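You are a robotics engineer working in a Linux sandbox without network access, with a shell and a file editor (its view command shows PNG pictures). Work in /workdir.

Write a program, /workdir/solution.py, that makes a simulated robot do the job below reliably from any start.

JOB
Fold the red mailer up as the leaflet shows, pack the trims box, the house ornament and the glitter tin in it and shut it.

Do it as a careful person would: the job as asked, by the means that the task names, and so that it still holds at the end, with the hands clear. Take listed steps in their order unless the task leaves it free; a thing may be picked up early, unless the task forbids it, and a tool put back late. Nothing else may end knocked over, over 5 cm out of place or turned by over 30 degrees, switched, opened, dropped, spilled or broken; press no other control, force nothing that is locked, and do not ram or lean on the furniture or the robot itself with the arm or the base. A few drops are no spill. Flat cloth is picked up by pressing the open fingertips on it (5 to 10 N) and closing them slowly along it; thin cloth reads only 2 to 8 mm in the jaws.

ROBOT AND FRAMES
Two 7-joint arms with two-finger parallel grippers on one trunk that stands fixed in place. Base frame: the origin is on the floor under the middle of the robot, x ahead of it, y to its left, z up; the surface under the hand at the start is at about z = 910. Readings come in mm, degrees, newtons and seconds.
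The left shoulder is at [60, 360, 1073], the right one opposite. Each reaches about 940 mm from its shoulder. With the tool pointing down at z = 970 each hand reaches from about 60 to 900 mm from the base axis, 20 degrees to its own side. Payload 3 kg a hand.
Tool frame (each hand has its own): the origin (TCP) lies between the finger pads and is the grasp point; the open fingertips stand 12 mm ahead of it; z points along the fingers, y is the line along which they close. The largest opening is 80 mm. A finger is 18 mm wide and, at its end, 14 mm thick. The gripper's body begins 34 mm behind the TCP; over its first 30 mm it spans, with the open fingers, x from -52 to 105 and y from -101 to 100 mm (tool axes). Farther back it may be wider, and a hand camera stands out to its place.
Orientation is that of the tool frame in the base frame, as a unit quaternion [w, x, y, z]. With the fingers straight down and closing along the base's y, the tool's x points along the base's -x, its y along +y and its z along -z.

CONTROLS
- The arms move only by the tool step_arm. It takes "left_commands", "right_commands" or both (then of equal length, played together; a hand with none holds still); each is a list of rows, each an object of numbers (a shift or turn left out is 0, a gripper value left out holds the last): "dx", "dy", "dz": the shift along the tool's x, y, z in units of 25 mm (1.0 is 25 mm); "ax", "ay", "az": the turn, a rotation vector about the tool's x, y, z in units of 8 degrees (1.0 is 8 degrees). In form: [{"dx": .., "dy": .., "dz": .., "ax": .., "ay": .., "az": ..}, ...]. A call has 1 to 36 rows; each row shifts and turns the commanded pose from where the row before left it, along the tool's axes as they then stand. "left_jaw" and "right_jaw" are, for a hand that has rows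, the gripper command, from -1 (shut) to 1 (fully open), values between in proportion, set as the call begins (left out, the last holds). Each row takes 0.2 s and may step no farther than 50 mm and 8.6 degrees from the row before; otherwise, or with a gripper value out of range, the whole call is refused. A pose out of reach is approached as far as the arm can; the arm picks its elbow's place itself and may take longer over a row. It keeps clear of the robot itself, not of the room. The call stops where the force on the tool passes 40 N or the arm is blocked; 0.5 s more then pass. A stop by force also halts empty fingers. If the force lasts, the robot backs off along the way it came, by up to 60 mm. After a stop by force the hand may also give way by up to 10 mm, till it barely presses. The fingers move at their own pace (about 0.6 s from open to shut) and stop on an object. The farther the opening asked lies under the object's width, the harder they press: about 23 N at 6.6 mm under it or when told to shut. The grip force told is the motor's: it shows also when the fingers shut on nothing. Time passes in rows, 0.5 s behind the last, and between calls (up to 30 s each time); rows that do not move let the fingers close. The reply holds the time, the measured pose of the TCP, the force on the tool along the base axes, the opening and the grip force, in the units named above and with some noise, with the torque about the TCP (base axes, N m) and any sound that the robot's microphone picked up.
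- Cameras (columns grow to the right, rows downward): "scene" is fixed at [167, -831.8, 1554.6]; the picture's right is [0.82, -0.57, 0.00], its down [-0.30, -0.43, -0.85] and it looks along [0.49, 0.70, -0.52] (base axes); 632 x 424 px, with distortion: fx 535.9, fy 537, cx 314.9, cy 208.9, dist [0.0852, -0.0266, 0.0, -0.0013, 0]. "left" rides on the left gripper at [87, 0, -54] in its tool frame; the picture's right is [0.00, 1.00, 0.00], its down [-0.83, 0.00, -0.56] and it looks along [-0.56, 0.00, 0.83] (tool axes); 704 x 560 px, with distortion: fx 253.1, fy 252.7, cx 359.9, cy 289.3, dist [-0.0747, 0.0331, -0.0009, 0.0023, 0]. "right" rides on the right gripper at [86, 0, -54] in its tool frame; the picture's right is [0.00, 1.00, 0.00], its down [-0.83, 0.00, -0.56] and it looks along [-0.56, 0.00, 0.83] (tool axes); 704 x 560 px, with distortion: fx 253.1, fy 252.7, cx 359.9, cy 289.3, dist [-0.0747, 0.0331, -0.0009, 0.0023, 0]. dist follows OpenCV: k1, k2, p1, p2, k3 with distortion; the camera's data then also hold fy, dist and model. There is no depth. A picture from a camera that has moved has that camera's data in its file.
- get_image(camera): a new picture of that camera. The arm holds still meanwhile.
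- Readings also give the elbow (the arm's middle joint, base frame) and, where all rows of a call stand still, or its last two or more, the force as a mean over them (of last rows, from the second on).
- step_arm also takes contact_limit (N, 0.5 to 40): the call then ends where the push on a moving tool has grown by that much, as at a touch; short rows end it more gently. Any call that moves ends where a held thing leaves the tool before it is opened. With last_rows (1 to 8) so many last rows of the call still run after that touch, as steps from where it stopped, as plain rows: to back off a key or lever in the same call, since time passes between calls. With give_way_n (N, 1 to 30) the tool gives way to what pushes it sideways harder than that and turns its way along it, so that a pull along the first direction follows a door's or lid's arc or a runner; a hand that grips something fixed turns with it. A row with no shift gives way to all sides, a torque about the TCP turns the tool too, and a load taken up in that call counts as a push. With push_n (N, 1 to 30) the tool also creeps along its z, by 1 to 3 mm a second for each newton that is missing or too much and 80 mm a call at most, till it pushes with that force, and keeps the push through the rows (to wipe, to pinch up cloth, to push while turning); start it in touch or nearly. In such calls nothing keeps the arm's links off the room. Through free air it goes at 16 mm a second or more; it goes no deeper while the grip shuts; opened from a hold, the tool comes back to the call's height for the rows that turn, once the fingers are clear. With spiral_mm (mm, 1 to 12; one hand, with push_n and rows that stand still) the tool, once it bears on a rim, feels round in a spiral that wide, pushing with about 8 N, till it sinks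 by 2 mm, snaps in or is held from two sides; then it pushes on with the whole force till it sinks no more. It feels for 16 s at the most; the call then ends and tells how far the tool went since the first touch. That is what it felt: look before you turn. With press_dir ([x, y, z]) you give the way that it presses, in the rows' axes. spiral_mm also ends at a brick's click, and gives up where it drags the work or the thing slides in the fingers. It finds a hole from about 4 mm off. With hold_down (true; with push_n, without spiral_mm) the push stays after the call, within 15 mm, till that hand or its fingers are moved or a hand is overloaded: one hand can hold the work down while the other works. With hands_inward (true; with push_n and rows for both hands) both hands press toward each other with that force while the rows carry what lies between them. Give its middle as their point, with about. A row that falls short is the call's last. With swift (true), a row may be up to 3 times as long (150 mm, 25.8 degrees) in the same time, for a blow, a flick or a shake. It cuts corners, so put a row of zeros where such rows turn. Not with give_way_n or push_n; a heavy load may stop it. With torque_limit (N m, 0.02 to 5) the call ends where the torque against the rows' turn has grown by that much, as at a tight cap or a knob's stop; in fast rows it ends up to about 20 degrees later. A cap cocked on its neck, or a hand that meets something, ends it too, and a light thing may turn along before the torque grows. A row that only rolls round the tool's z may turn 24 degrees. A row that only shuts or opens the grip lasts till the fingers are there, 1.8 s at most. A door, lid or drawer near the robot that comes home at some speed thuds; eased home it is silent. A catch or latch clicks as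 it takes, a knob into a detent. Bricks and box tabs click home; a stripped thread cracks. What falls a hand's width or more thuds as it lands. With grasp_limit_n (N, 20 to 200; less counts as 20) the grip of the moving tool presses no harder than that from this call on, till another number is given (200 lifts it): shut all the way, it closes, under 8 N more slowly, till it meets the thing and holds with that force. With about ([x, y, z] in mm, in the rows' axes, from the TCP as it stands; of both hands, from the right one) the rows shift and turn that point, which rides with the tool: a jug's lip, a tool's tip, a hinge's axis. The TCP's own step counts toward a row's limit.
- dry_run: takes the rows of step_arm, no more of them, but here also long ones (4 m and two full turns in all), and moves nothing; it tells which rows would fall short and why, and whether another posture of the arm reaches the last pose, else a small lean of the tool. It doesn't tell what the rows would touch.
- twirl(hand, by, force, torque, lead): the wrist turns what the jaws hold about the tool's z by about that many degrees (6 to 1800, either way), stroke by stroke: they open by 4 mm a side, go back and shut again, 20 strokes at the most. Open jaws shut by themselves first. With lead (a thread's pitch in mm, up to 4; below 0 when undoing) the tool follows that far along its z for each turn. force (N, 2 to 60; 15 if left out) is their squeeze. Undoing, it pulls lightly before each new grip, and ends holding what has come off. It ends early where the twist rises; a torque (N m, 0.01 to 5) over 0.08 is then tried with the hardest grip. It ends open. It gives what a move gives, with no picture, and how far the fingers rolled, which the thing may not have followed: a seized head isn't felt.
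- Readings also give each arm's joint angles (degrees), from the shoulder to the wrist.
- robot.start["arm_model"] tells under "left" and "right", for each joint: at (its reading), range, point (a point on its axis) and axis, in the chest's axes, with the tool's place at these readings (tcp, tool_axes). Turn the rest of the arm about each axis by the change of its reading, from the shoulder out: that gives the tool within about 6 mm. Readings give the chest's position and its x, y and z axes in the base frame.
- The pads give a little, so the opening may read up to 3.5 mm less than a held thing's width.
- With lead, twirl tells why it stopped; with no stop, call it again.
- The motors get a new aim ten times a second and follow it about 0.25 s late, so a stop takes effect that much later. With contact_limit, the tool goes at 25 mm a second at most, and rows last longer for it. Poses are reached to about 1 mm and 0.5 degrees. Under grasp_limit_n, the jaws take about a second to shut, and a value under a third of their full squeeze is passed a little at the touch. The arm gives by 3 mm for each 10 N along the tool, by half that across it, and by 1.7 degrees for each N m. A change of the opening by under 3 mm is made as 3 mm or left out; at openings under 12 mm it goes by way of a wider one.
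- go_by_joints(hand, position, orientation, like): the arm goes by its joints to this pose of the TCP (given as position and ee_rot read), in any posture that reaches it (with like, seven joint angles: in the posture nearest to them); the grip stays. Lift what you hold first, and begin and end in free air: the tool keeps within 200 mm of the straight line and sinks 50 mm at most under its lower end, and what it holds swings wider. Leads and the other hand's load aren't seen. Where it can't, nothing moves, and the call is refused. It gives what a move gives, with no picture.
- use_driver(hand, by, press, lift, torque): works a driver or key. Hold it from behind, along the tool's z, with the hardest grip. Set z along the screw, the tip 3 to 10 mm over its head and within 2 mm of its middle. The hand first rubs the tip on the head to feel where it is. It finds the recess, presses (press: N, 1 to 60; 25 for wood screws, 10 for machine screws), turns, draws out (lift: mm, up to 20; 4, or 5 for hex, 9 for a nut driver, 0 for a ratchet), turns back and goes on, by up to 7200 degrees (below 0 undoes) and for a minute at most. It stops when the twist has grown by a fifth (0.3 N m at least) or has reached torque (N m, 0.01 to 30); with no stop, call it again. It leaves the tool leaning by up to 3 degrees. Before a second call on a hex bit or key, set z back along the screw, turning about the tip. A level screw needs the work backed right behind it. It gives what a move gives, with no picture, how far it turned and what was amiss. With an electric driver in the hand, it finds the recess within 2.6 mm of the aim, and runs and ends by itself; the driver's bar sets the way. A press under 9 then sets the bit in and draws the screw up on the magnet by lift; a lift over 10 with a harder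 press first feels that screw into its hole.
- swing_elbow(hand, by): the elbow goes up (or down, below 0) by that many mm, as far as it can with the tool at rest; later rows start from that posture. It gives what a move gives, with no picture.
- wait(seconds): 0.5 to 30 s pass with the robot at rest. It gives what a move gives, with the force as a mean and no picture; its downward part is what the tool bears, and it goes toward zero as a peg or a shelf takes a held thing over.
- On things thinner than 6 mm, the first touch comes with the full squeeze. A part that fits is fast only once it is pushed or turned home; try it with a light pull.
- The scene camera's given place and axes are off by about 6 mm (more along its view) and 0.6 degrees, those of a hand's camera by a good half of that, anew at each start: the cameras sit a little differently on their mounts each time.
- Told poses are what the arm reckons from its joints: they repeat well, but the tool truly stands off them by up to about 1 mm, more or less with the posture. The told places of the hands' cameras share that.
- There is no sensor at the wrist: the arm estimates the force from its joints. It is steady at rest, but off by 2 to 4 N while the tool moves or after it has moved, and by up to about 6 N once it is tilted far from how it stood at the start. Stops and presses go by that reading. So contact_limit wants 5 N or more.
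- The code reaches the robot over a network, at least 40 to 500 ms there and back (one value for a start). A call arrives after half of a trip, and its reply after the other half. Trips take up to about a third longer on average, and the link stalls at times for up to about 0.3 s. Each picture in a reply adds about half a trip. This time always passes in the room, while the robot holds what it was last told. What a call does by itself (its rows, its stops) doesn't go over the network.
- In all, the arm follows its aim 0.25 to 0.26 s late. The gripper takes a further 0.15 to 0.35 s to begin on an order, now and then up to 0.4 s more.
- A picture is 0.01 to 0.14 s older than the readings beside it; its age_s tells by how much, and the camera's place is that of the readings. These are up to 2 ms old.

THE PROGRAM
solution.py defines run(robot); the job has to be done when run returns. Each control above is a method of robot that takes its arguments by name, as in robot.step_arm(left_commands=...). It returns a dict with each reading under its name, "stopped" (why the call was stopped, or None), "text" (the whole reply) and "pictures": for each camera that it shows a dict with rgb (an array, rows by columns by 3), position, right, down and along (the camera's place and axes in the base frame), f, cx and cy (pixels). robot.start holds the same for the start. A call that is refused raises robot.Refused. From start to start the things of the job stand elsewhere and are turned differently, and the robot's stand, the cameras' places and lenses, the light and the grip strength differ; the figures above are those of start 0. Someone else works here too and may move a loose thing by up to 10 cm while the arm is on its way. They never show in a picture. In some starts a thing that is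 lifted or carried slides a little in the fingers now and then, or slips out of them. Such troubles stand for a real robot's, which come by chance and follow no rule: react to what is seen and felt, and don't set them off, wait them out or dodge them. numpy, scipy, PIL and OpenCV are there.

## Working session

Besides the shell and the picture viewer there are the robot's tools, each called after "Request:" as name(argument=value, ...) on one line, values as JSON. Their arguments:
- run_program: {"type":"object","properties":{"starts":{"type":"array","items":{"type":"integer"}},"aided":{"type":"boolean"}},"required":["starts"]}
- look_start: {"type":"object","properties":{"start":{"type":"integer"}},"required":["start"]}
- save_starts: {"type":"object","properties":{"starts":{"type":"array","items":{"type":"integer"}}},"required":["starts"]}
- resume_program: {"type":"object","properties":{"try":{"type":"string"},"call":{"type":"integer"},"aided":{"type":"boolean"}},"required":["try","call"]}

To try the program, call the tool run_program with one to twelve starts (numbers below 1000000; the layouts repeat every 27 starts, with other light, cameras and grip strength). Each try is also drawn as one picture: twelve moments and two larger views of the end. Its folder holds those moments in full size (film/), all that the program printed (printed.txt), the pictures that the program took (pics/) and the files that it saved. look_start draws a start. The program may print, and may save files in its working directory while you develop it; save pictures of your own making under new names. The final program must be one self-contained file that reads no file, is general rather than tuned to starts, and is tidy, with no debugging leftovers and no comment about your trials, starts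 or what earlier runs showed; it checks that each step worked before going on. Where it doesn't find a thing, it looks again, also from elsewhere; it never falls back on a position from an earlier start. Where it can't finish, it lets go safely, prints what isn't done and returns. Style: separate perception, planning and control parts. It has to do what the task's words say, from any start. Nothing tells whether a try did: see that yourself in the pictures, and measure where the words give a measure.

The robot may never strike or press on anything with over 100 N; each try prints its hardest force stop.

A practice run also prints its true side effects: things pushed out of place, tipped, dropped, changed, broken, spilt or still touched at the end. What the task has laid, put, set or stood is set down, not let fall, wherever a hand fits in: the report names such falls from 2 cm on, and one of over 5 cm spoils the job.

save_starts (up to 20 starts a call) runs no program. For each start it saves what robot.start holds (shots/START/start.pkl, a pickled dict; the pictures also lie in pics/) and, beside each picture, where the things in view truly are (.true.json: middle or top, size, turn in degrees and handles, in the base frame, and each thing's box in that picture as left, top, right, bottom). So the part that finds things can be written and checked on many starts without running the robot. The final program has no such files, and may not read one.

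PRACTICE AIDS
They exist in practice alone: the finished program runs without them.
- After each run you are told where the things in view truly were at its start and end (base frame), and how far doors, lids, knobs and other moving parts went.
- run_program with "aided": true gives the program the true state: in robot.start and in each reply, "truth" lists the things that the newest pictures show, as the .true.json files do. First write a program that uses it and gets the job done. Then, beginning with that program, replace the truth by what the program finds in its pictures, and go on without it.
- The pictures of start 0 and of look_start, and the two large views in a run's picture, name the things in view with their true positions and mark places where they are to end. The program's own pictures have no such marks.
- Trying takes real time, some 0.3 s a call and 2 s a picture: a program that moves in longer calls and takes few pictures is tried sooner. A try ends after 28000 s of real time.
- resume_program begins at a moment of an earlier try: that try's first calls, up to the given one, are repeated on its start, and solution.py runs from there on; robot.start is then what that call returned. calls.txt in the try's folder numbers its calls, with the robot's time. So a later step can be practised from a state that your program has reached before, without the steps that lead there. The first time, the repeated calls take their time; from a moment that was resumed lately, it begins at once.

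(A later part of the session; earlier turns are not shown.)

```bash
cd /workdir; awk '/^== 13/{f=1} f' runs/096_start24/log.txt | head -40 | cut -c1-170; echo; awk '/^== 13/{f=1} f' runs/096_start16/log.txt | head -40 | cut -c1-170
```

```text
== 13 shut the lid call 719 t=1133
  .#721 t=1139 lower_lid>approach:1469 r p[ 487 -140 1095] F[ 0  1 -1] w0.0 tf=49 | [  17  -21   12  142   -8   42 -145]
  .#723 t=1142 lower_lid>approach:1471 r p[ 617  116 1141] F[ 1 -1 -1] w0.0 tf=49 | [  26   26   23   79  -26   65 -126]
  .#725 t=1148 hold_left_wall>approach:1469 l p[ 490  340 1096] F[-1  0  2] w69.7 tf=49 | [ -6  -2 -19 134  66 102  43]
  .#727 t=1150 hold_left_wall>approach:1471 l p[ 574  205 1012] F[-1  1  0] w69.7 tf=49 | [  4  15  -9 127  82  89  38]
 #728 check hold_left_wall>check_place:1494 0.87 [ 1.2 -1.8  0.2]
  .#729 t=1152 hold_down>press:1377 l p[574 207 994] F[-2  1  1] w69.7 tf=49 | [  3  17  -9 127  82  89  36]
  .#730 t=1153 hold_down>press:1380 l p[576 206 991] F[-2  1 21] w69.7 tf=49 | [  3  18  -9 126  83  89  36]
  .#731 t=1155 hold_down>press:1382 l p[575 206 991] F[-1  1 21] w69.7 tf=49 | [  3  18  -9 126  83  89  36]
  .#733 t=1163 shut_lid>lower_lid:2088 r p[ 524  115 1017] F[3 0 2] w0.0 tf=115 l=51 | [  47   21   12  120 -115   70  -38]
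  .#734 t=1166 shut_lid>lower_lid:2088 r p[518 114 991] F[ 2 -4  2] w0.0 tf=113 l=58 | [  48   23   12  120 -115   72  -36]
  .#735 t=1170 shut_lid>lower_lid:2089 r p[505 114 992] F[ 1 -1 -1] w0.0 tf=101 l=55 | [  48   22   13  122 -114   73  -36]
  .#736 t=1171 shut_lid>lower_lid:2091 r p[ 459  114 1006] F[ 4 -2 -3] w0.0 tf=66 l=29 | [  51   18   15  126 -110   76  -36]
  .#737 t=1173 leave_left_wall>ease_off:1389 l p[574 207 999] F[-2  1  0] w69.7 tf=66 l=29 | [  3  16  -9 127  82  89  37]
  .#739 t=1174 lower_lid>leave_left_wall:2059 l p[ 575  277 1029] F[1 0 1] w69.7 tf=66 l=29 | [ -2  14 -13 124  76  95  39]
  .#741 MOVED red mailer [574 100 911 -90] -> [620  95 911 -90   0] since 739
  .#741 MOVED trims box [577 154 922  88] -> [622 150 922  88   0] since 739
  .#741 MOVED house ornament [575  46 922 -89] -> [620  41 922 -89   0] since 739
  .#741 MOVED glitter tin [571 100 922  74] -> [616  95 922  74   0] since 739
  .#741 t=1178 shut_lid>lower_lid:2093 r p[ 565   99 1045] F[ 2 -1  2] w0.0 tf=76 l=49 | [  29   20   17   99  -20   54 -124]
  .#743 t=1186 shut_lid>lower_lid:2094 r p[546  99 991] F[1 0 2] w0.0 tf=85 l=61 | [  30   22   17  105  -23   47 -120]
  .#745 t=1189 shut_lid>lower_lid:2095 r p[ 547   99 1081] F[ 1  2 -4] w0.0 tf=66 l=36 | [  29   16   19   99  -19   57 -124]
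  .#747 t=1196 look>retire:1478 r p[ 463  -60 1143] F[ 2 -1  0] w0.0 tf=66 l=36 | [ 10 -27  26 145  34  28 -33]
  .#749 t=1203 look>retire:1478 l p[ 464  260 1145] F[-3  3  1] w69.7 tf=66 | [  4 -40   5 154  36  42 -59]
 #751 lower_lid>look 0.80 [628  95 -90] err [-1.4  0.3 -0.5] l=36-1 t=66+1 rt=88+1
== TROUBLE #751 the lid stands at 36 degrees
  .#753 t=1208 look>retire:1478 r p[ 516  -65 1144] F[ 1 -1 -1] w0.0 tf=66 l=36 | [  8 -19  24 138  31  28 -35]
  .#755 t=1209 look>retire:1478 l p[ 518  256 1145] F[-2  1  3] w69.7 tf=66 l=36 | [  4 -29   4 146  36  39 -60]
 #757 fold_tuck>look 0.86 [628  96 -90] err [-0.8  0.6 -0.5] l=36-1 t=66+1 rt=88+1
  .#759 t=1216 crease_tuck>approach:1469 r p[ 541 -144 1094] F[ 3 -1 -1] w50.2 tf=66 | [  15   -9   21  154 -142   72   71]
  .#761 t=1219 crease_tuck>approach:1471 r p[ 532   95 1044] F[ 4 -4 -3] w50.2 tf=66 l=36 | [  30   24   30  124 -129   91   54]
  .#763 t=1226 hold_left_wall>approach:1469 l p[ 545  336 1096] F[0 1 1] w69.7 tf=66 l=36 | [ -6   6 -17 125  70 103  44]
  .#765 t=1228 hold_left_wall>approach:1471 l p[ 629  202 1012] F[1 0 0] w69.7 tf=66 l=36 | [  2  22  -8 116  83  90  42]
 #766 check hold_left_wall>check_place:1494 0.86 [ 1.8 -2.5  0.4]
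  .#767 t=1229 hold_down>press:1377 l p[629 202 995] F[1 1 0] w69.7 tf=66 l=36 | [  2  24  -7 116  83  89  40]
  .#768 t=1231 hold_down>press:1380 l p[630 202 991] F[ 1 -1 21] w69.7 tf=66 l=36 | [  2  25  -7 115  84  90  40]
  .#769 t=1232 hold_down>press:1382 l p[631 201 991] F[ 0 -1 23] w69.7 tf=66 l=36 | [  2  25  -7 115  84  90  40]
  .#770 t=1234 fold_tuck>crease_tuck:2067 r p[ 581   96 1056] F[ 2 -4 -4] w50.2 tf=66 l=36 | [  28   26   28  118 -133   86   53]
  .#771 t=1236 fold_tuck>crease_tuck:2068 r p[ 582   96 1055] F[ 6 -1 -2] w2.6 tf=64 l=35 | [  28   26   28  118 -133   86   53]
  .#772 t=1237 crease_tuck>shut_on_card:1501 r p[ 581   96 1055] F[ 6 -1 -2] w2.6 tf=65 l=35 | [  28   26   28  118 -133   86   53]

== 13 shut the lid call 559 t=875
  .#561 t=881 lower_lid>approach:1469 r p[ 436 -186 1094] F[ 0 -2  0] w0.0 rlw=92 lwt=92 tf=50 liw=86 | [  28  -34   -1  153  -14   44 -143]
  .#563 t=884 lower_lid>approach:1471 r p[ 572   66 1143] F[-2  0  0] w0.0 tf=50 rlw=92 lwt=92 liw=86 | [  32   11   12   98  -19   58 -127]
  .#565 t=890 hold_left_wall>approach:1469 l p[ 448  294 1096] F[ 1 -3 -3] w70.6 tf=50 rlw=92 lwt=92 liw=86 | [ 39 -20 -57 146  60  86  48]
  .#567 t=892 hold_left_wall>approach:1471 l p[ 530  160 1012] F[ 1 -4 -2] w70.6 lwt=92 tf=50 liw=86 rlw=92 | [ 53  14 -54 135  91  94  36]
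 #568 check hold_left_wall>check_place:1494 0.76 [ 0.  -1.2  0.3]
  .#569 t=893 hold_down>press:1377 l p[530 158 994] F[ 1 -4 -4] w70.6 lwt=92 tf=50 liw=86 rlw=92 | [ 51  18 -52 135  92  96  34]
  .#570 t=895 hold_down>press:1380 l p[531 158 990] F[ 1 -5 22] w70.7 lwt=94 tf=50 liw=85 rlw=92 | [ 50  19 -52 134  93  98  33]
  .#571 t=896 hold_down>press:1382 l p[531 157 990] F[-1 -2 23] w70.7 lwt=94 tf=50 liw=85 rlw=92 | [ 50  19 -51 134  93  98  33]
  .#573 t=904 shut_lid>lower_lid:2088 r p[ 478   68 1018] F[-4 -1  3] w0.0 lwt=94 tf=115 liw=85 l=55 rlw=92 | [  46   12   15  132 -112   73  -35]
  .#574 t=908 shut_lid>lower_lid:2088 r p[469  68 992] F[-4 -2  4] w0.0 lwt=94 tf=105 liw=85 l=72 rlw=92 | [  47   15   16  132 -113   75  -32]
  .#575 t=911 shut_lid>lower_lid:2089 r p[458  68 993] F[ 0  0 -1] w0.0 lwt=94 tf=102 liw=85 l=71 rlw=92 | [  47   14   16  133 -112   76  -32]
  .#576 t=912 shut_lid>lower_lid:2091 r p[ 412   69 1007] F[-1  0  0] w0.0 lwt=94 liw=85 tf=102 l=71 | [  50   10   19  137 -106   78  -33]
  .#577 t=914 leave_left_wall>ease_off:1389 l p[530 159 998] F[ 0 -2 -4] w70.6 lwt=93 liw=85 tf=102 l=71 | [ 50  17 -52 135  92  95  34]
  .#579 t=915 lower_lid>leave_left_wall:2059 l p[ 531  228 1028] F[ 1 -4 -4] w70.6 tf=102 lwt=93 liw=85 l=71 | [ 47  14 -58 134  83 100  36]
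  .#581 t=919 shut_lid>lower_lid:2093 r p[ 518   52 1046] F[-1 -2  1] w0.0 l=71 tf=102 lwt=93 rlw=92 liw=85 | [  37    8    7  115  -14   48 -126]
  .#583 t=927 shut_lid>lower_lid:2094 r p[500  52 992] F[-1 -1  3] w0.0 lwt=93 rlw=92 liw=85 | [  38   10    7  120  -17   41 -122]
  .#585 t=930 shut_lid>lower_lid:2095 r p[ 500   52 1081] F[-1 -1 -2] w0.0 lwt=93 liw=85 | [  37    4    8  115  -13   52 -126]
  .#587 t=936 look>retire:1478 r p[ 413 -106 1144] F[ 1 -2 -1] w0.0 lwt=93 liw=85 | [ 18 -40  17 155  31  32 -31]
  .#589 t=944 look>retire:1478 l p[ 421  214 1145] F[ 0 -1  1] w70.6 lwt=93 rlw=92 liw=85 | [ 32 -49 -14 161   7  36 -31]
 #591 lower_lid>look 0.82 [528  53 -91] err [-0.1 -0.5 -0.2] rw=92+0 rt=88+2 lt=93-4 li=85+4
== END call 591 t=944
```

```bash
cd /workdir; grep -an "^==" runs/096_start3/log.txt | tail -9; awk '/^== 6/{f=1} f' runs/096_start3/log.txt | sed -E 's/ \| \[.*//' | grep -a -A42 -m1 "lock_side" | cut -c1-170
```

```text
128:== 5 fold the right ears in call 197 t=312
159:== 6 roll the right wall in call 244 t=374
208:== 7 roll the left wall in call 304 t=463
300:== TROUBLE #413 the left wall's tabs didn't click home
384:== TROUBLE #510 stopped in row 22 (left hand): the force on the tool passed its limit at 40 N (the readings are from after the stop)
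417:== TROUBLE #559 stopped in row 21 (left hand): the force on the tool passed its limit at 41 N (the readings are from after the stop)
439:== TROUBLE #593 stopped in row 20 (left hand): the force on the tool passed its limit at 40 N (the readings are from after the stop)
472:== TROUBLE #642 stopped in row 20 (left hand): the force on the tool passed its limit at 41 N (the readings are from after the stop)
480:== FAILED roll the left wall in
  .#274 t=420 roll_first_side>lock_side:1953 r p[558   2 957] F[1 2 1] w50.0 riw=49 rwt=98 l=4 fw=85
  .#275 t=422 roll_first_side>lock_side:1955 r p[557  15 958] F[ 1 -1 -1] w38.0 riw=43 rwt=97 fw=85 l=4
  .#276 t=423 roll_first_side>lock_side:1955 r p[557   9 958] F[ 0  0 -1] w26.5 riw=56 rwt=98 fw=85 l=4
  .#277 t=424 roll_first_side>lock_side:1956 r p[557   4 957] F[-1  4  4] w19.9 riw=69 rwt=93 l=3 fw=85
  .#278 t=426 roll_first_side>lock_side:1958 r p[557   3 958] F[-1  3  3] w16.6 riw=84 rwt=83 l=3 fw=85
  .#279 t=428 roll_first_side>lock_side:1961 r p[557   3 958] F[-1  1  0] w22.1 riw=91 rwt=73 l=3 fw=85
  .#280 t=430 roll_first_side>lock_side:1958 r p[557   3 958] F[ 0 -1 -1] w9.2 riw=110 rwt=69 l=3 fw=85
  .#281 t=431 roll_first_side>lock_side:1964 r p[558   2 952] F[1 2 0] w14.5 riw=101 rwt=72 l=3 fw=85
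  .#282 t=433 roll_first_side>lock_side:1965 r p[557   1 952] F[1 0 1] w9.2 riw=110 rwt=69 l=3 fw=85
  .#283 t=434 lock_side>press_wall:1983 r p[558   1 951] F[-2 -2 15] w9.2 riw=110 rwt=69 l=3 fw=85
  .#284 t=435 lock_side>press_wall:1983 r p[557   1 951] F[-5 -5 26] w9.4 riw=109 rwt=70 l=3 fw=85
  .#285 t=436 lock_side>press_wall:1983 r p[558   1 951] F[-6 -6 30] w9.4 riw=108 rwt=70 l=3 fw=85
  .#286 t=438 lock_side>press_wall:1983 r p[558   1 949] F[-5 -5 26] w9.4 l=3
  #286 lock_side>press_wall:1983  heard: click, click
  .#287 t=439 lock_side>press_wall:1987 r p[557   1 950] F[ 0  0 -2] w9.4 l=3
  .#288 t=441 roll_first_side>lock_side:1972 r p[558   1 951] F[-1  0 -2] w15.5 l=3
  .#289 t=442 lock_side>press_wall:1983 r p[558   2 949] F[-1 -1 10] w15.5 l=3
  .#290 t=443 lock_side>press_wall:1983 r p[558   2 949] F[-2 -2 20] w15.5 l=3
  .#291 t=444 lock_side>press_wall:1983 r p[558   2 949] F[-4 -4 31] w15.5 l=3
  .#292 t=446 lock_side>press_wall:1987 r p[557   1 950] F[ 0  1 -2] w15.5 l=3
  .#293 t=447 lock_side>let_go:1514 r p[557   1 950] F[ 0  1 -1] w29.4 l=3
  .#294 t=448 lock_side>let_go:1515 r p[ 548    1 1009] F[ 2  1 -1] w29.4 l=3
  .#296 MOVED red mailer [554  97 912 -89] -> [605 108 913 -88   1] since 294
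  .#296 t=451 roll_first_side:1913 l p[ 528  251 1186] F[ 1  0 -1] w0.0 
  .#298 t=455 look>retire:1478 r p[ 451  -66 1144] F[1 0 0] w29.4 lfe=67 lbe=70
  #299 go_by_joints retire>take_posture:1364  [  8 -31  28 146  39  31 -38] [ 13 -29   2 140  -9  42  21]
  .#301 t=461 look>retire:1478 l p[ 446  254 1145] F[ 3 -1  0] w0.0 lfe=67 lbe=70
  #302 go_by_joints retire>take_posture:1364  [  8 -31  28 146  39  31 -38] [  8 -44   3 157  32  42 -53]
 #304 roll_first_side>look 0.75 [607 109 -89] err [ 1.6  0.6 -0.6] f=87-0 lfe=67-65 lbe=70+2 lo=2+3
== 7 roll the left wall in call 304 t=463
  .#306 t=473 hold_front>approach:1469 r p[ 527 -133 1096] F[0 1 0] w35.5 lfe=67 lbe=70
  .#308 t=475 hold_front>approach:1471 r p[ 551   78 1025] F[-1  0 -1] w35.5 lfe=67 lbe=70
 #309 check hold_front>check_place:1494 0.69 [1.8 0.6 0.1]
  .#311 t=477 begin>hold_front:1509 r p[551  77 955] F[0 0 1] w35.5 lfe=67 lbe=70
  .#312 t=479 hold_front>shut_on_card:1501 r p[552  77 955] F[0 0 1] w2.5 lfe=67 lbe=70
  .#314 MOVED red mailer [606 108 913 -89] -> [559  94 913 -90   1] since 312
  .#314 t=481 roll_second_side>begin:1770 r p[503  65 955] F[ 1  1 -1] w2.5 lfe=67 lbe=70
  .#315 t=483 begin>let_go:1514 r p[504  65 955] F[ 1  1 -1] w29.6 lfe=67 lbe=70
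  .#316 t=484 begin>let_go:1515 r p[ 501   65 1015] F[ 0  1 -3] w29.6 lfe=67
  .#318 t=488 look>retire:1478 r p[ 449  -65 1144] F[-1  1  0] w29.6 lfe=67 lbe=70
 #320 begin>look 0.88 [559  94 -90] err [0.3 0.3 0.3] lfe=67-67 lbe=70+1
  .#322 t=493 hold_front>approach:1469 r p[ 476 -146 1095] F[0 0 0] w35.7 lfe=67 lbe=70
  .#324 t=495 hold_front>approach:1471 r p[ 504   37 1015] F[-1  1 -1] w35.7 lfe=67
```

```bash
cd /workdir; cat src/p4_room.py
```

```text
# =================================================================================================
# Planning: room for the work, for sliding the blank and for moving the things
# =================================================================================================

EDGE_TO_BASE = 93.0                              # leaves the front wall's rim out over the edge
BLANK_MIDDLE = np.array([0, 55.0, 0])
SHOULDERS = {hand: np.array([60, -360 * side, 1073]) for hand, side in SIDES.items()}
WORK_SPACE = (                                   # (u, v, v, z): what the folding needs, from z up
    (242, -58, 58, 0), (176, -78, 78, 0), (148, -124, 205, 0), (86, -124, 290, 0),
    (425, -30, 60, 65), (310, -200, 210, 65), (240, -200, 260, 65))


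def hand_points(opening):
    points = np.vstack([wire_points(part, 5) for part in hand_parts(opening)])
    return points[np.unique(np.round(points / (9, 9, 12)), axis=0, return_index=True)[1]]


def forearm_points(hand, poses):
    """For each tool pose, points under the wrist and the forearm, which bulges toward the other arm."""
    wrists = np.array(poses)[:, :3] @ (0, 0, -WRIST, 1)
    back = (SHOULDERS[hand] - wrists) * (1, 1, 0)
    back /= np.linalg.norm(back, axis=1, keepdims=True)
    inward = np.cross(back, (0, 0, SIDES[hand]))
    return np.stack([wrists + back * along + inward * aside + (0, 0, 0.3 * max(along - 90, 0) - 60)
                     for along in range(50, 211, 40) for aside in range(-50, 126, 35)], 1)


def thing_points(name):
    """Points all over a thing's footprint."""
    return wire_points(np.array([(x, y, 0) for x, y in THINGS[name][::len(THINGS[name]) // 6 + 1]]), 7)


def work_space_points():
    points = [(a, b, z) for u, v0, v1, z in WORK_SPACE for a in sweep(-u, u, 14) for b in sweep(v0, v1, 14)]
    return np.array(points)


class Room:
    """The counter with its front edge and the heights of what stands on it."""

    def __init__(self, heights, z, edge):
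        self.z, self.edge = z, edge
        self.heights = np.where(self.inland(MAP.points(z)) > 24, heights, 0)
        self.distances = np.array([ndimage.distance_transform_edt(self.heights <= level) for level in LEVELS])

    def inland(self, points):
        """How far points lie behind the counter's edge."""
        return points[..., 0] - self.edge[0] - self.edge[1] * points[..., 1]

    def edge_pose(self, y, inland):
        """The pose of a mailer that faces the edge from that far behind it."""
        return flat_pose(self.edge[0] + self.edge[1] * y + inland, y, self.z, -90 - bearing(1, self.edge[1]))

    def handy_pose(self, y):
        """Where along the counter's depth the hands work best on the mailer, once it need not stand out."""
        return self.edge_pose(y, np.clip(560 - self.edge[0], 66, 110))

    def footprint(self, name, pose):
        return MAP.cover([apply(pose, [(x, y, 0) for x, y in THINGS[name]])])

    def without(self, things):
        """The room with the things, and their blurred borders in the map, taken out."""
        heights = self.heights.copy()
        for name, pose in things.items():
            heights[ndimage.distance_transform_edt(~self.footprint(name, pose)) * MAP.cell < 22] = 0
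        return Room(heights, self.z, self.edge)

    def holding(self, things, state=None):
        """The room with the things, and the mailer in that state, put in."""
        heights = self.heights.copy()
        for name, pose in things.items():
            heights = np.maximum(heights, self.footprint(name, pose) * THING_HEIGHT)
        for pose, (*_, outline) in zip(panel_poses(state) if state else [], PANELS.values()):
            points = apply(pose, [(u, v, CARD) for u, v in outline])
            heights = np.maximum(heights, MAP.cover([points]) * (points[:, 2].max() - self.z))
        return Room(heights, self.z, self.edge)

    def lowered(self, heights):
        """The room with nothing higher than in another map."""
        return Room(np.minimum(self.heights, heights), self.z, self.edge)

    def reserving(self, slide, work_pose):
        """An empty room in which all that the blank's slide and the folding need stands high."""
        outlines = [outline for pose in slide for outline in blank_outlines(pose)]
        outlines += [apply(work_pose, corners((-u, u), (v0, v1), (0,)))[[0, 1, 3, 2]]
                     for u, v0, v1, z in WORK_SPACE if z < 30]
        return Room(ndimage.binary_dilation(MAP.cover(outlines), iterations=3) * 500, self.z, self.edge)

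    def gaps(self, points):
        """For each point, the level distance to the nearest thing that reaches up to it."""
        level = np.maximum(np.searchsorted(LEVELS, points[..., 2] - self.z) - 1, 0)
        cell = np.clip(np.rint(MAP.index(points)).astype(int), 0, np.array(self.heights.shape) - 1)
        return self.distances[level, cell[..., 0], cell[..., 1]] * MAP.cell

    def clearance(self, poses, points):
        """The least gap round points that ride on each of the poses."""
        poses = np.array(poses)
        return self.gaps(points @ poses[:, :3, :3].transpose(0, 2, 1) + poses[:, None, :3, 3]).min(1)

    def arm_clearance(self, hand, poses, points):
        """The same for poses of a hand, with its forearm."""
        return np.minimum(self.clearance(poses, points), self.gaps(forearm_points(hand, poses)).min(1))


def open_box(pose):
    """The state of the mailer at the pose when it is ready to be packed."""
    folds = {name: 90.0 * (name not in ("lid", "tuck") and "wing" not in name) for name in CREASES}
    return {**folds, "x": pose[0, 3], "y": pose[1, 3], "z": pose[2, 3], "yaw": yaw_of(pose)}


def strain(hand, pose):
    """How awkward a tool pose is for the arm: 0 if easy, over 1 if likely out of its reach."""
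    arm = apply(pose, (0, 0, -WRIST)) - SHOULDERS[hand]
    azimuth = (lean_and_azimuth(pose, hand)[1] - bearing(arm[0], arm[1])) * -SIDES[hand]
    stretch = np.linalg.norm(arm) + 0.2 * max(arm[2] - 80, 0)
    return max(0, (stretch - 700) / 85, (380 - stretch) / 100, (abs(azimuth - 100) - 115) / 40)


def choose_work_pose(room, inland=EDGE_TO_BASE):
    """Where along the counter's edge the folding has the most room."""
    points = work_space_points()

    def cost(y):
        return np.log1p(np.exp(-room.gaps(apply(room.edge_pose(y, inland), points)) / 10).sum()) + abs(y - 70) / 100

    return room.edge_pose(min(range(0, 201, 5), key=cost), inland)


def plan_slide(room, start, goal):
    """The poses through which the flat blank is best slid, on the counter and clear of the rest."""
    rim = np.column_stack([RIMS.points, np.zeros(len(RIMS.points))])[RIMS.cut][::3]
    a, b = apply(start, BLANK_MIDDLE), apply(goal, BLANK_MIDDLE)
    swing = wrap(yaw_of(goal) - yaw_of(start))
    shares = sweep(0, 1, 1 / max(np.linalg.norm(b - a) / 12, abs(swing) / 3, 3))
    best = (np.inf, None)
    for bulge in itertools.product(range(-90, 91, 15), range(-120, 121, 20), (0,)):
        middles = a + np.outer(shares, b - a) + np.outer(np.minimum(1.5 * sin(180 * shares), 1), bulge)
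        poses = [flat_pose(*middle, yaw_of(start) + swing * share) @ shift(*-BLANK_MIDDLE)
                 for middle, share in zip(middles, shares)]
        cost = (np.maximum(20 - room.clearance(poses, rim), 0) ** 2).mean() + np.linalg.norm(bulge) / 8
        cost += (np.maximum(85 - room.inland(middles), 0) ** 2 + np.maximum(middles[:, 0] - 640, 0) ** 2 / 60).mean()
        best = min(best, (cost, poses), key=lambda pair: pair[0])
    return best[1]


NOTCHES = (((144.3, -55.4), (1, -1)), ((144.3, 55.4), (1, 1)), ((82.3, 220.9), (1, 1)))
NOTCH_OPENING = 30.0


def notch_pose(notch, side, azimuth, lean, gap):
    """One finger in an inner corner of the blank, that far from both rims and leaning over the card.
    The other rests on the card and so keeps it just off the counter, on which it would stick."""
    corner, out = np.array(NOTCHES[notch]) * (side, 1)
    along_x, along_y = np.sign(out @ downward(azimuth)[:2, :2])
    axes = downward(azimuth, -lean * along_x, 2.7 * along_y)
    return placed((*(corner + out * gap), CARD - 1.4), axes,
                  (-along_x * HALF_FINGER, along_y * NOTCH_OPENING / 2, TIP))


def plan_strokes(room, path):
    """Ways to begin a slide with the blank caged between two fingers in opposite notches, the best
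    first: (how many poses of the path it gets through, hand: (notch, side, azimuth, lean))."""
    points = hand_points(NOTCH_OPENING)
    options = {hand: [] for hand in SIDES}
    for hand, *hold in itertools.product(SIDES, range(3), (1, -1), range(0, 360, 90), (0, 20)):
        poses = np.array(path) @ notch_pose(*hold, 0)
        cost = np.maximum([max(strain(hand, pose), strain(hand, raised(pose, 50))) for pose in poses],
                          1.2 - room.clearance(poses, points) / 25)
        wrists = poses[:, 1] @ (0, 0, -WRIST / 2, 1)
        options[hand].append((hold, np.maximum.accumulate(cost), wrists))
    ways = []
    for (left, left_cost, left_y), (right, right_cost, right_y) in itertools.product(options["left"], options["right"]):
        if left[1] != right[1] and (left[0] == 0) != (right[0] == 0):
            crossing = np.maximum.accumulate(1 - (left_y - right_y - 60) / 120)
            cost = np.max([left_cost, right_cost, crossing], 0)
            count = np.count_nonzero(cost < 1)
            if count > 2:
                facing = sum(abs(wrap(yaw_of(path[count // 2]) + hold[2] - 180)) for hold in (left, right))
                merit = count / len(path) + 0.5 * (count == len(path)) - 0.3 * cost[count - 1] - facing / 2000
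                merit -= 0.03 * (left[0] + right[0]) + (left[3] + right[3]) / 130
                ways.append((merit, count, {"left": left, "right": right}))
    return [way[1:] for way in sorted(ways, key=lambda way: -way[0])]


GRASP_OPENING = 70.0


def plain_grasp(name, azimuth):
    """The grasp, in the thing's frame, with which it can be put into the box."""
    return placed((0, -5 * (name == "house ornament"), 5), downward(azimuth, 7 if SLOTS[name] else 3), (0, 0, TIP))


def grasp_choices(name, plain):
    """(cost, grasp in the thing's frame) of the plain grasps, or of all."""
    round_thing = name == "glitter tin"
    for end in range(0, 360, 15) if round_thing else (-90, 90):
        yield 0.0, plain_grasp(name, end)
        skews = (0,) if round_thing else (0, -12, 12, -24, 24)
        for skew, pitch, roll in [] if plain else itertools.product(skews, (0, -15, 20, 35), (0, -8, 8)):
            height = 2 + HALF_FINGER * abs(sin(pitch)) + (GRASP_OPENING / 2 + FINGER) * abs(sin(roll))
            point = (0, -5 * (name == "house ornament"), height)
            yield (0.1 + abs(skew) / 40 + abs(pitch) / 120 + abs(roll) / 14,
                   placed(point, downward(end + skew, pitch, roll), (0, 0, TIP)))


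def way_down(pose):
    """The poses through which the hand comes down to a grasp or a release."""
    return [raised(backed(pose, 50), 45), raised(backed(pose, 20), 12), pose]


def awkwardness(room, hand, pose, points):
    """The cost of working in a pose, from its strain and its clearance; over 3 it is no option."""
    poses = way_down(pose)
    worst, gap = max(strain(hand, each) for each in poses), room.arm_clearance(hand, poses, points).min()
    return np.inf if worst > 1.15 or gap < 5 else worst ** 2 + max(30 - gap, 0) ** 2 / 350


def plan_grasps(room, name, pose, plain):
    """(hand, grasp in the thing's frame) of the grasps that have room, the best first."""
    points = hand_points(GRASP_OPENING)
    ways = [(cost + awkwardness(room, hand, pose @ grasp, points) + abs(wrap(yaw_of(pose @ grasp) - 180)) / 600
             + 0.3 * (hand == "left"), hand, grasp) for cost, grasp in grasp_choices(name, plain)
            for hand, side in SIDES.items() if side * (pose[1, 3] - 120) < 100]
    return [way[1:] for way in sorted(ways, key=lambda way: way[0]) if way[0] < 3]


def plan_pushes(room, name, pose):
    """Pushes with the shut fingers after which the thing can be taken, the best first:
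    (hand, its first pose, its last pose, the thing's shift)."""
    hand, points, foot = "right" if pose[1, 3] < 150 else "left", hand_points(0), thing_points(name)
    tips = points[points[:, 2] > -8]
    ways = []
    for heading, distance in itertools.product(range(0, 360, 90), (35, 55, 80, 110)):
        ahead = turn("z", heading)[:3, 0]
        way = pose[:3, :3] @ ahead * distance
        passed = [shift(*way * share) @ pose for share in sweep(0.3, 1, 0.1)]
        if room.clearance(passed, foot).min() < 8 or room.inland(passed[-1][:3, 3]) < 70:
            continue
        if not plan_grasps(room, name, passed[-1], False):
            continue
        for azimuth, lean, lean_to in itertools.product(range(0, 360, 90), (0, 15, 30), range(0, 360, 90)):
            axes = turn("z", lean_to) @ turn("y", lean) @ downward(azimuth - lean_to)
            fingers = apply(axes, tips - (0, 0, TIP))
            behind = (foot @ ahead).min() - (fingers @ ahead).max()
            touch = pose @ placed(ahead * behind + (0, 0, 4 - fingers[:, 2].min()), axes, (0, 0, TIP))
            start, end = shift(*-way * 6 / distance) @ touch, shift(*way) @ touch
            cost = sum(awkwardness(room, hand, each, points) for each in (start, end))
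            ways.append((cost + distance / 150 + lean / 100 + abs(sin(azimuth - heading)) / 3, hand, start, end, way))
    return [way[1:] for way in sorted(ways, key=lambda way: way[0]) if way[0] < 7]


def plan_parking(room, later, taken, name, pose, hand, grasp):
    """Poses to set a thing down in, the best first. room: as it is now; later: as it will be when
    the thing is fetched; taken: a Room in which the places that have to stay free stand high."""
    points, foot = hand_points(GRASP_OPENING), thing_points(name)
    spots = [room.edge_pose(y, inland) @ turn("z", yaw) for inland in range(60, 420, 20)
             for y in range(-420, 560, 20) for yaw in range(0, 360, 45)]
    gaps = np.minimum(taken.clearance(spots, foot), room.clearance(spots, foot) - 8)
    ways = []
    for spot, gap in zip(spots, gaps):
        if gap > 8 and abs(wrap(yaw_of(spot @ grasp) - yaw_of(pose @ grasp))) < 120 and strain(hand, spot @ grasp) < 1:
            cost = awkwardness(room, hand, spot @ grasp, points)
            if cost < 3:
                cost += min(awkwardness(later, hand, spot @ plain_grasp(name, end), points) for end in (-90, 90))
                ways.append((cost + max(30 - gap, 0) / 25 + np.linalg.norm(spot[:2, 3] - pose[:2, 3]) / 400, spot))
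    return [spot for cost, spot in sorted(ways, key=lambda way: way[0]) if cost < 5]


def plan_route(room, hand, start, end, points, detours=()):
    """A low way for the hand from start to end: up as far as it takes, and round by a detour."""
    best = (np.inf, [end])
    for lift, detour in itertools.product((0, 35, 70, 110, 160, 220), (None, *detours)):
        height = min(start[2, 3], end[2, 3]) + lift
        marks = [start, end] if detour is None else [start, make_pose(detour, start), make_pose(detour, end), end]
        marks = [raised(mark, max(height - mark[2, 3], 0)) for mark in marks] + [end]
        poses = [pose for a, b in zip([start, *marks], marks) for pose in between(a, b, hand, 25, 12)]
        cost = np.maximum(22 - room.arm_clearance(hand, poses, points), 0) ** 2 / 40
        cost = cost.sum() + 20 * max(0, max(strain(hand, mark) for mark in marks) - 0.9)
        best = min(best, (cost + lift / 100 + (detour is not None), marks), key=lambda pair: pair[0])
    return best[1]
```

```bash
cd /workdir; awk '/^== 7/{f=1} f' runs/096_start3/log.txt | sed -E 's/ \| \[.*//' | grep -a -B4 -A16 -m1 "lock_side" | cut -c1-170; echo ...; sed -n 290,312p runs/096_start3/log.txt | sed -E 's/ \| \[.*//' | cut -c1-170; grep -a "heard" runs/09[4-6]*/log.txt | cut -c1-110
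```

```text
  .#351 t=542 roll_second_side:1931 l p[551 192 998] F[2 0 3] w50.0 lwt=53 liw=12
  .#352 t=543 roll_second_side>let_go:1514 r p[503  37 946] F[ 0 -1  0] w19.5 lwt=54 liw=12
  .#353 t=544 roll_second_side>let_go:1515 r p[ 500   36 1006] F[ 0  0 -2] w19.5 lwt=55 liw=11
  .#355 t=546 roll_second_side:1933 r p[ 501  -83 1046] F[ 0  0 -1] w19.5 lwt=56 liw=9
  .#357 t=551 roll_second_side>lock_side:1953 l p[557 188 958] F[ 0 -1  3] w50.0 liw=47 lwt=99
  .#358 t=552 roll_second_side>lock_side:1955 l p[556 176 958] F[ 2 -1  0] w38.4 liw=43 lwt=97
  .#359 t=553 roll_second_side>lock_side:1955 l p[557 181 958] F[2 0 0] w26.7 liw=56 lwt=98
  .#360 t=555 roll_second_side>lock_side:1956 l p[556 188 957] F[ 1 -3  3] w20.4 liw=67 lwt=95
  .#361 t=557 roll_second_side>lock_side:1958 l p[557 189 958] F[ 1 -4  5] w16.8 liw=85 lwt=81
  .#362 t=559 roll_second_side>lock_side:1961 l p[557 189 958] F[ 2 -1  1] w21.8 liw=99 lwt=79
  .#363 t=561 roll_second_side>lock_side:1958 l p[556 189 958] F[1 0 1] w9.4 liw=100 lwt=80
  #363 roll_second_side>lock_side:1958  heard: click, click
  .#364 t=562 roll_second_side>lock_side:1964 l p[557 190 952] F[2 1 2] w14.5 liw=98 lwt=80
  .#365 t=564 roll_second_side>lock_side:1965 l p[557 190 952] F[3 2 2] w9.2 liw=98 lwt=81
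  .#366 t=566 lock_side>press_wall:1983 l p[557 189 952] F[-2  4 18] w9.2 liw=98 lwt=81
  .#367 t=567 lock_side>press_wall:1983 l p[557 189 950] F[-4  4 27] w9.2 liw=96 lwt=83
  .#368 t=568 lock_side>press_wall:1983 l p[558 189 950] F[-4  4 29] w9.2 liw=96 lwt=84
  .#369 t=570 lock_side>press_wall:1983 l p[558 189 950] F[-5  4 31] w9.4 liw=95 lwt=85
  .#370 t=571 lock_side>press_wall:1983 l p[558 189 950] F[-5  4 31] w9.4 liw=94 lwt=86
  .#371 t=572 lock_side>press_wall:1983 l p[558 189 950] F[-4  4 31] w9.4 liw=93 lwt=87
  .#372 t=573 lock_side>press_wall:1983 l p[558 189 950] F[-4  4 30] w9.4 liw=92
...
  .#404 t=617 roll_second_side>lock_side:1964 l p[556 189 952] F[ 1  1 -1] w13.4 
  .#405 t=618 roll_second_side>lock_side:1965 l p[556 189 952] F[ 2  1 -1] w9.4 
  .#406 t=620 lock_side>press_wall:1983 l p[557 189 951] F[-3  3 16] w9.4 
  .#407 t=621 lock_side>press_wall:1983 l p[557 188 950] F[-2  4 24] w9.4 
  .#408 t=622 lock_side>press_wall:1983 l p[557 189 950] F[-6  5 30] w9.4 
  .#409 t=624 lock_side>press_wall:1983 l p[557 188 950] F[-6  5 30] w9.4 
  .#410 t=625 lock_side>press_wall:1983 l p[557 188 950] F[-6  5 33] w9.4 
  .#411 t=626 lock_side>press_wall:1983 l p[558 188 950] F[-5  5 30] w9.4 
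  .#412 t=627 lock_side>press_wall:1983 l p[558 188 950] F[-5  5 30] w9.4 
  .#413 t=629 lock_side>press_wall:1987 l p[556 189 950] F[ 2 -1  0] w9.4 
== TROUBLE #413 the left wall's tabs didn't click home
  .#414 t=630 go_back:1407 l p[557 189 949] F[-7  5 33] w9.4 
  .#415 t=632 go_back:1407 l p[557 189 949] F[-6  4 32] w9.4 
  .#416 t=633 go_back:1407 l p[557 189 949] F[-6  4 32] w9.4 
  .#417 t=634 go_back:1407 l p[557 188 949] F[-6  4 32] w9.4 
  .#418 t=636 go_back:1407 l p[557 188 949] F[-5  4 32] w9.4 
  .#419 t=637 go_back:1407 l p[557 188 949] F[-3  1 26] w9.4 
  .#420 t=639 go_back:1407 l p[557 188 949] F[ 1  1 13] w9.4 
  .#421 t=640 go_back:1407 l p[556 189 951] F[ 3 -1 -1] w9.4 
  .#422 t=642 go_back:1407 l p[556 189 952] F[ 3 -1  0] w9.4 
  .#423 t=644 go_back:1410 l p[556 189 952] F[ 3 -1  0] w14.5 
  .#424 t=645 go_back:1407 l p[556 189 951] F[2 0 1] w14.5 
  .#425 t=646 go_back:1407 l p[557 188 949] F[-8  1 32] w14.5 lwt=91
runs/094_start0/log.txt:  #323 lock_side>press_wall:1964  heard: click, click
runs/094_start0/log.txt:  #393 lock_side>press_wall:1964  heard: click, click
runs/094_start10/log.txt:  #364 lock_side>press_wall:1964  heard: click, click
runs/094_start10/log.txt:  #433 lock_side>press_wall:1964  heard: click, click
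runs/094_start2/log.txt:  #343 lock_side>press_wall:1964  heard: click, click
runs/094_start2/log.txt:  #449 lock_side>press_wall:1964  heard: click, click
runs/094_start7/log.txt:  #348 lock_side>press_wall:1964  heard: click, click
runs/094_start7/log.txt:  #421 lock_side>press_wall:1964  heard: click, click
runs/096_start16/log.txt:  #305 lock_side>press_wall:1983  heard: click, click
runs/096_start16/log.txt:  #369 lock_side>press_wall:1983  heard: click, click
runs/096_start24/log.txt:  #378 lock_side>press_wall:1983  heard: click, click
runs/096_start24/log.txt:  #446 lock_side>press_wall:1983  heard: click, click
runs/096_start3/log.txt:  #286 lock_side>press_wall:1983  heard: click, click
runs/096_start3/log.txt:  #363 roll_second_side>lock_side:1958  heard: click, click
runs/096_start6/log.txt:  #349 lock_side>press_wall:1983  heard: click, click
runs/096_start6/log.txt:  #412 lock_side>press_wall:1983  heard: click, click
```

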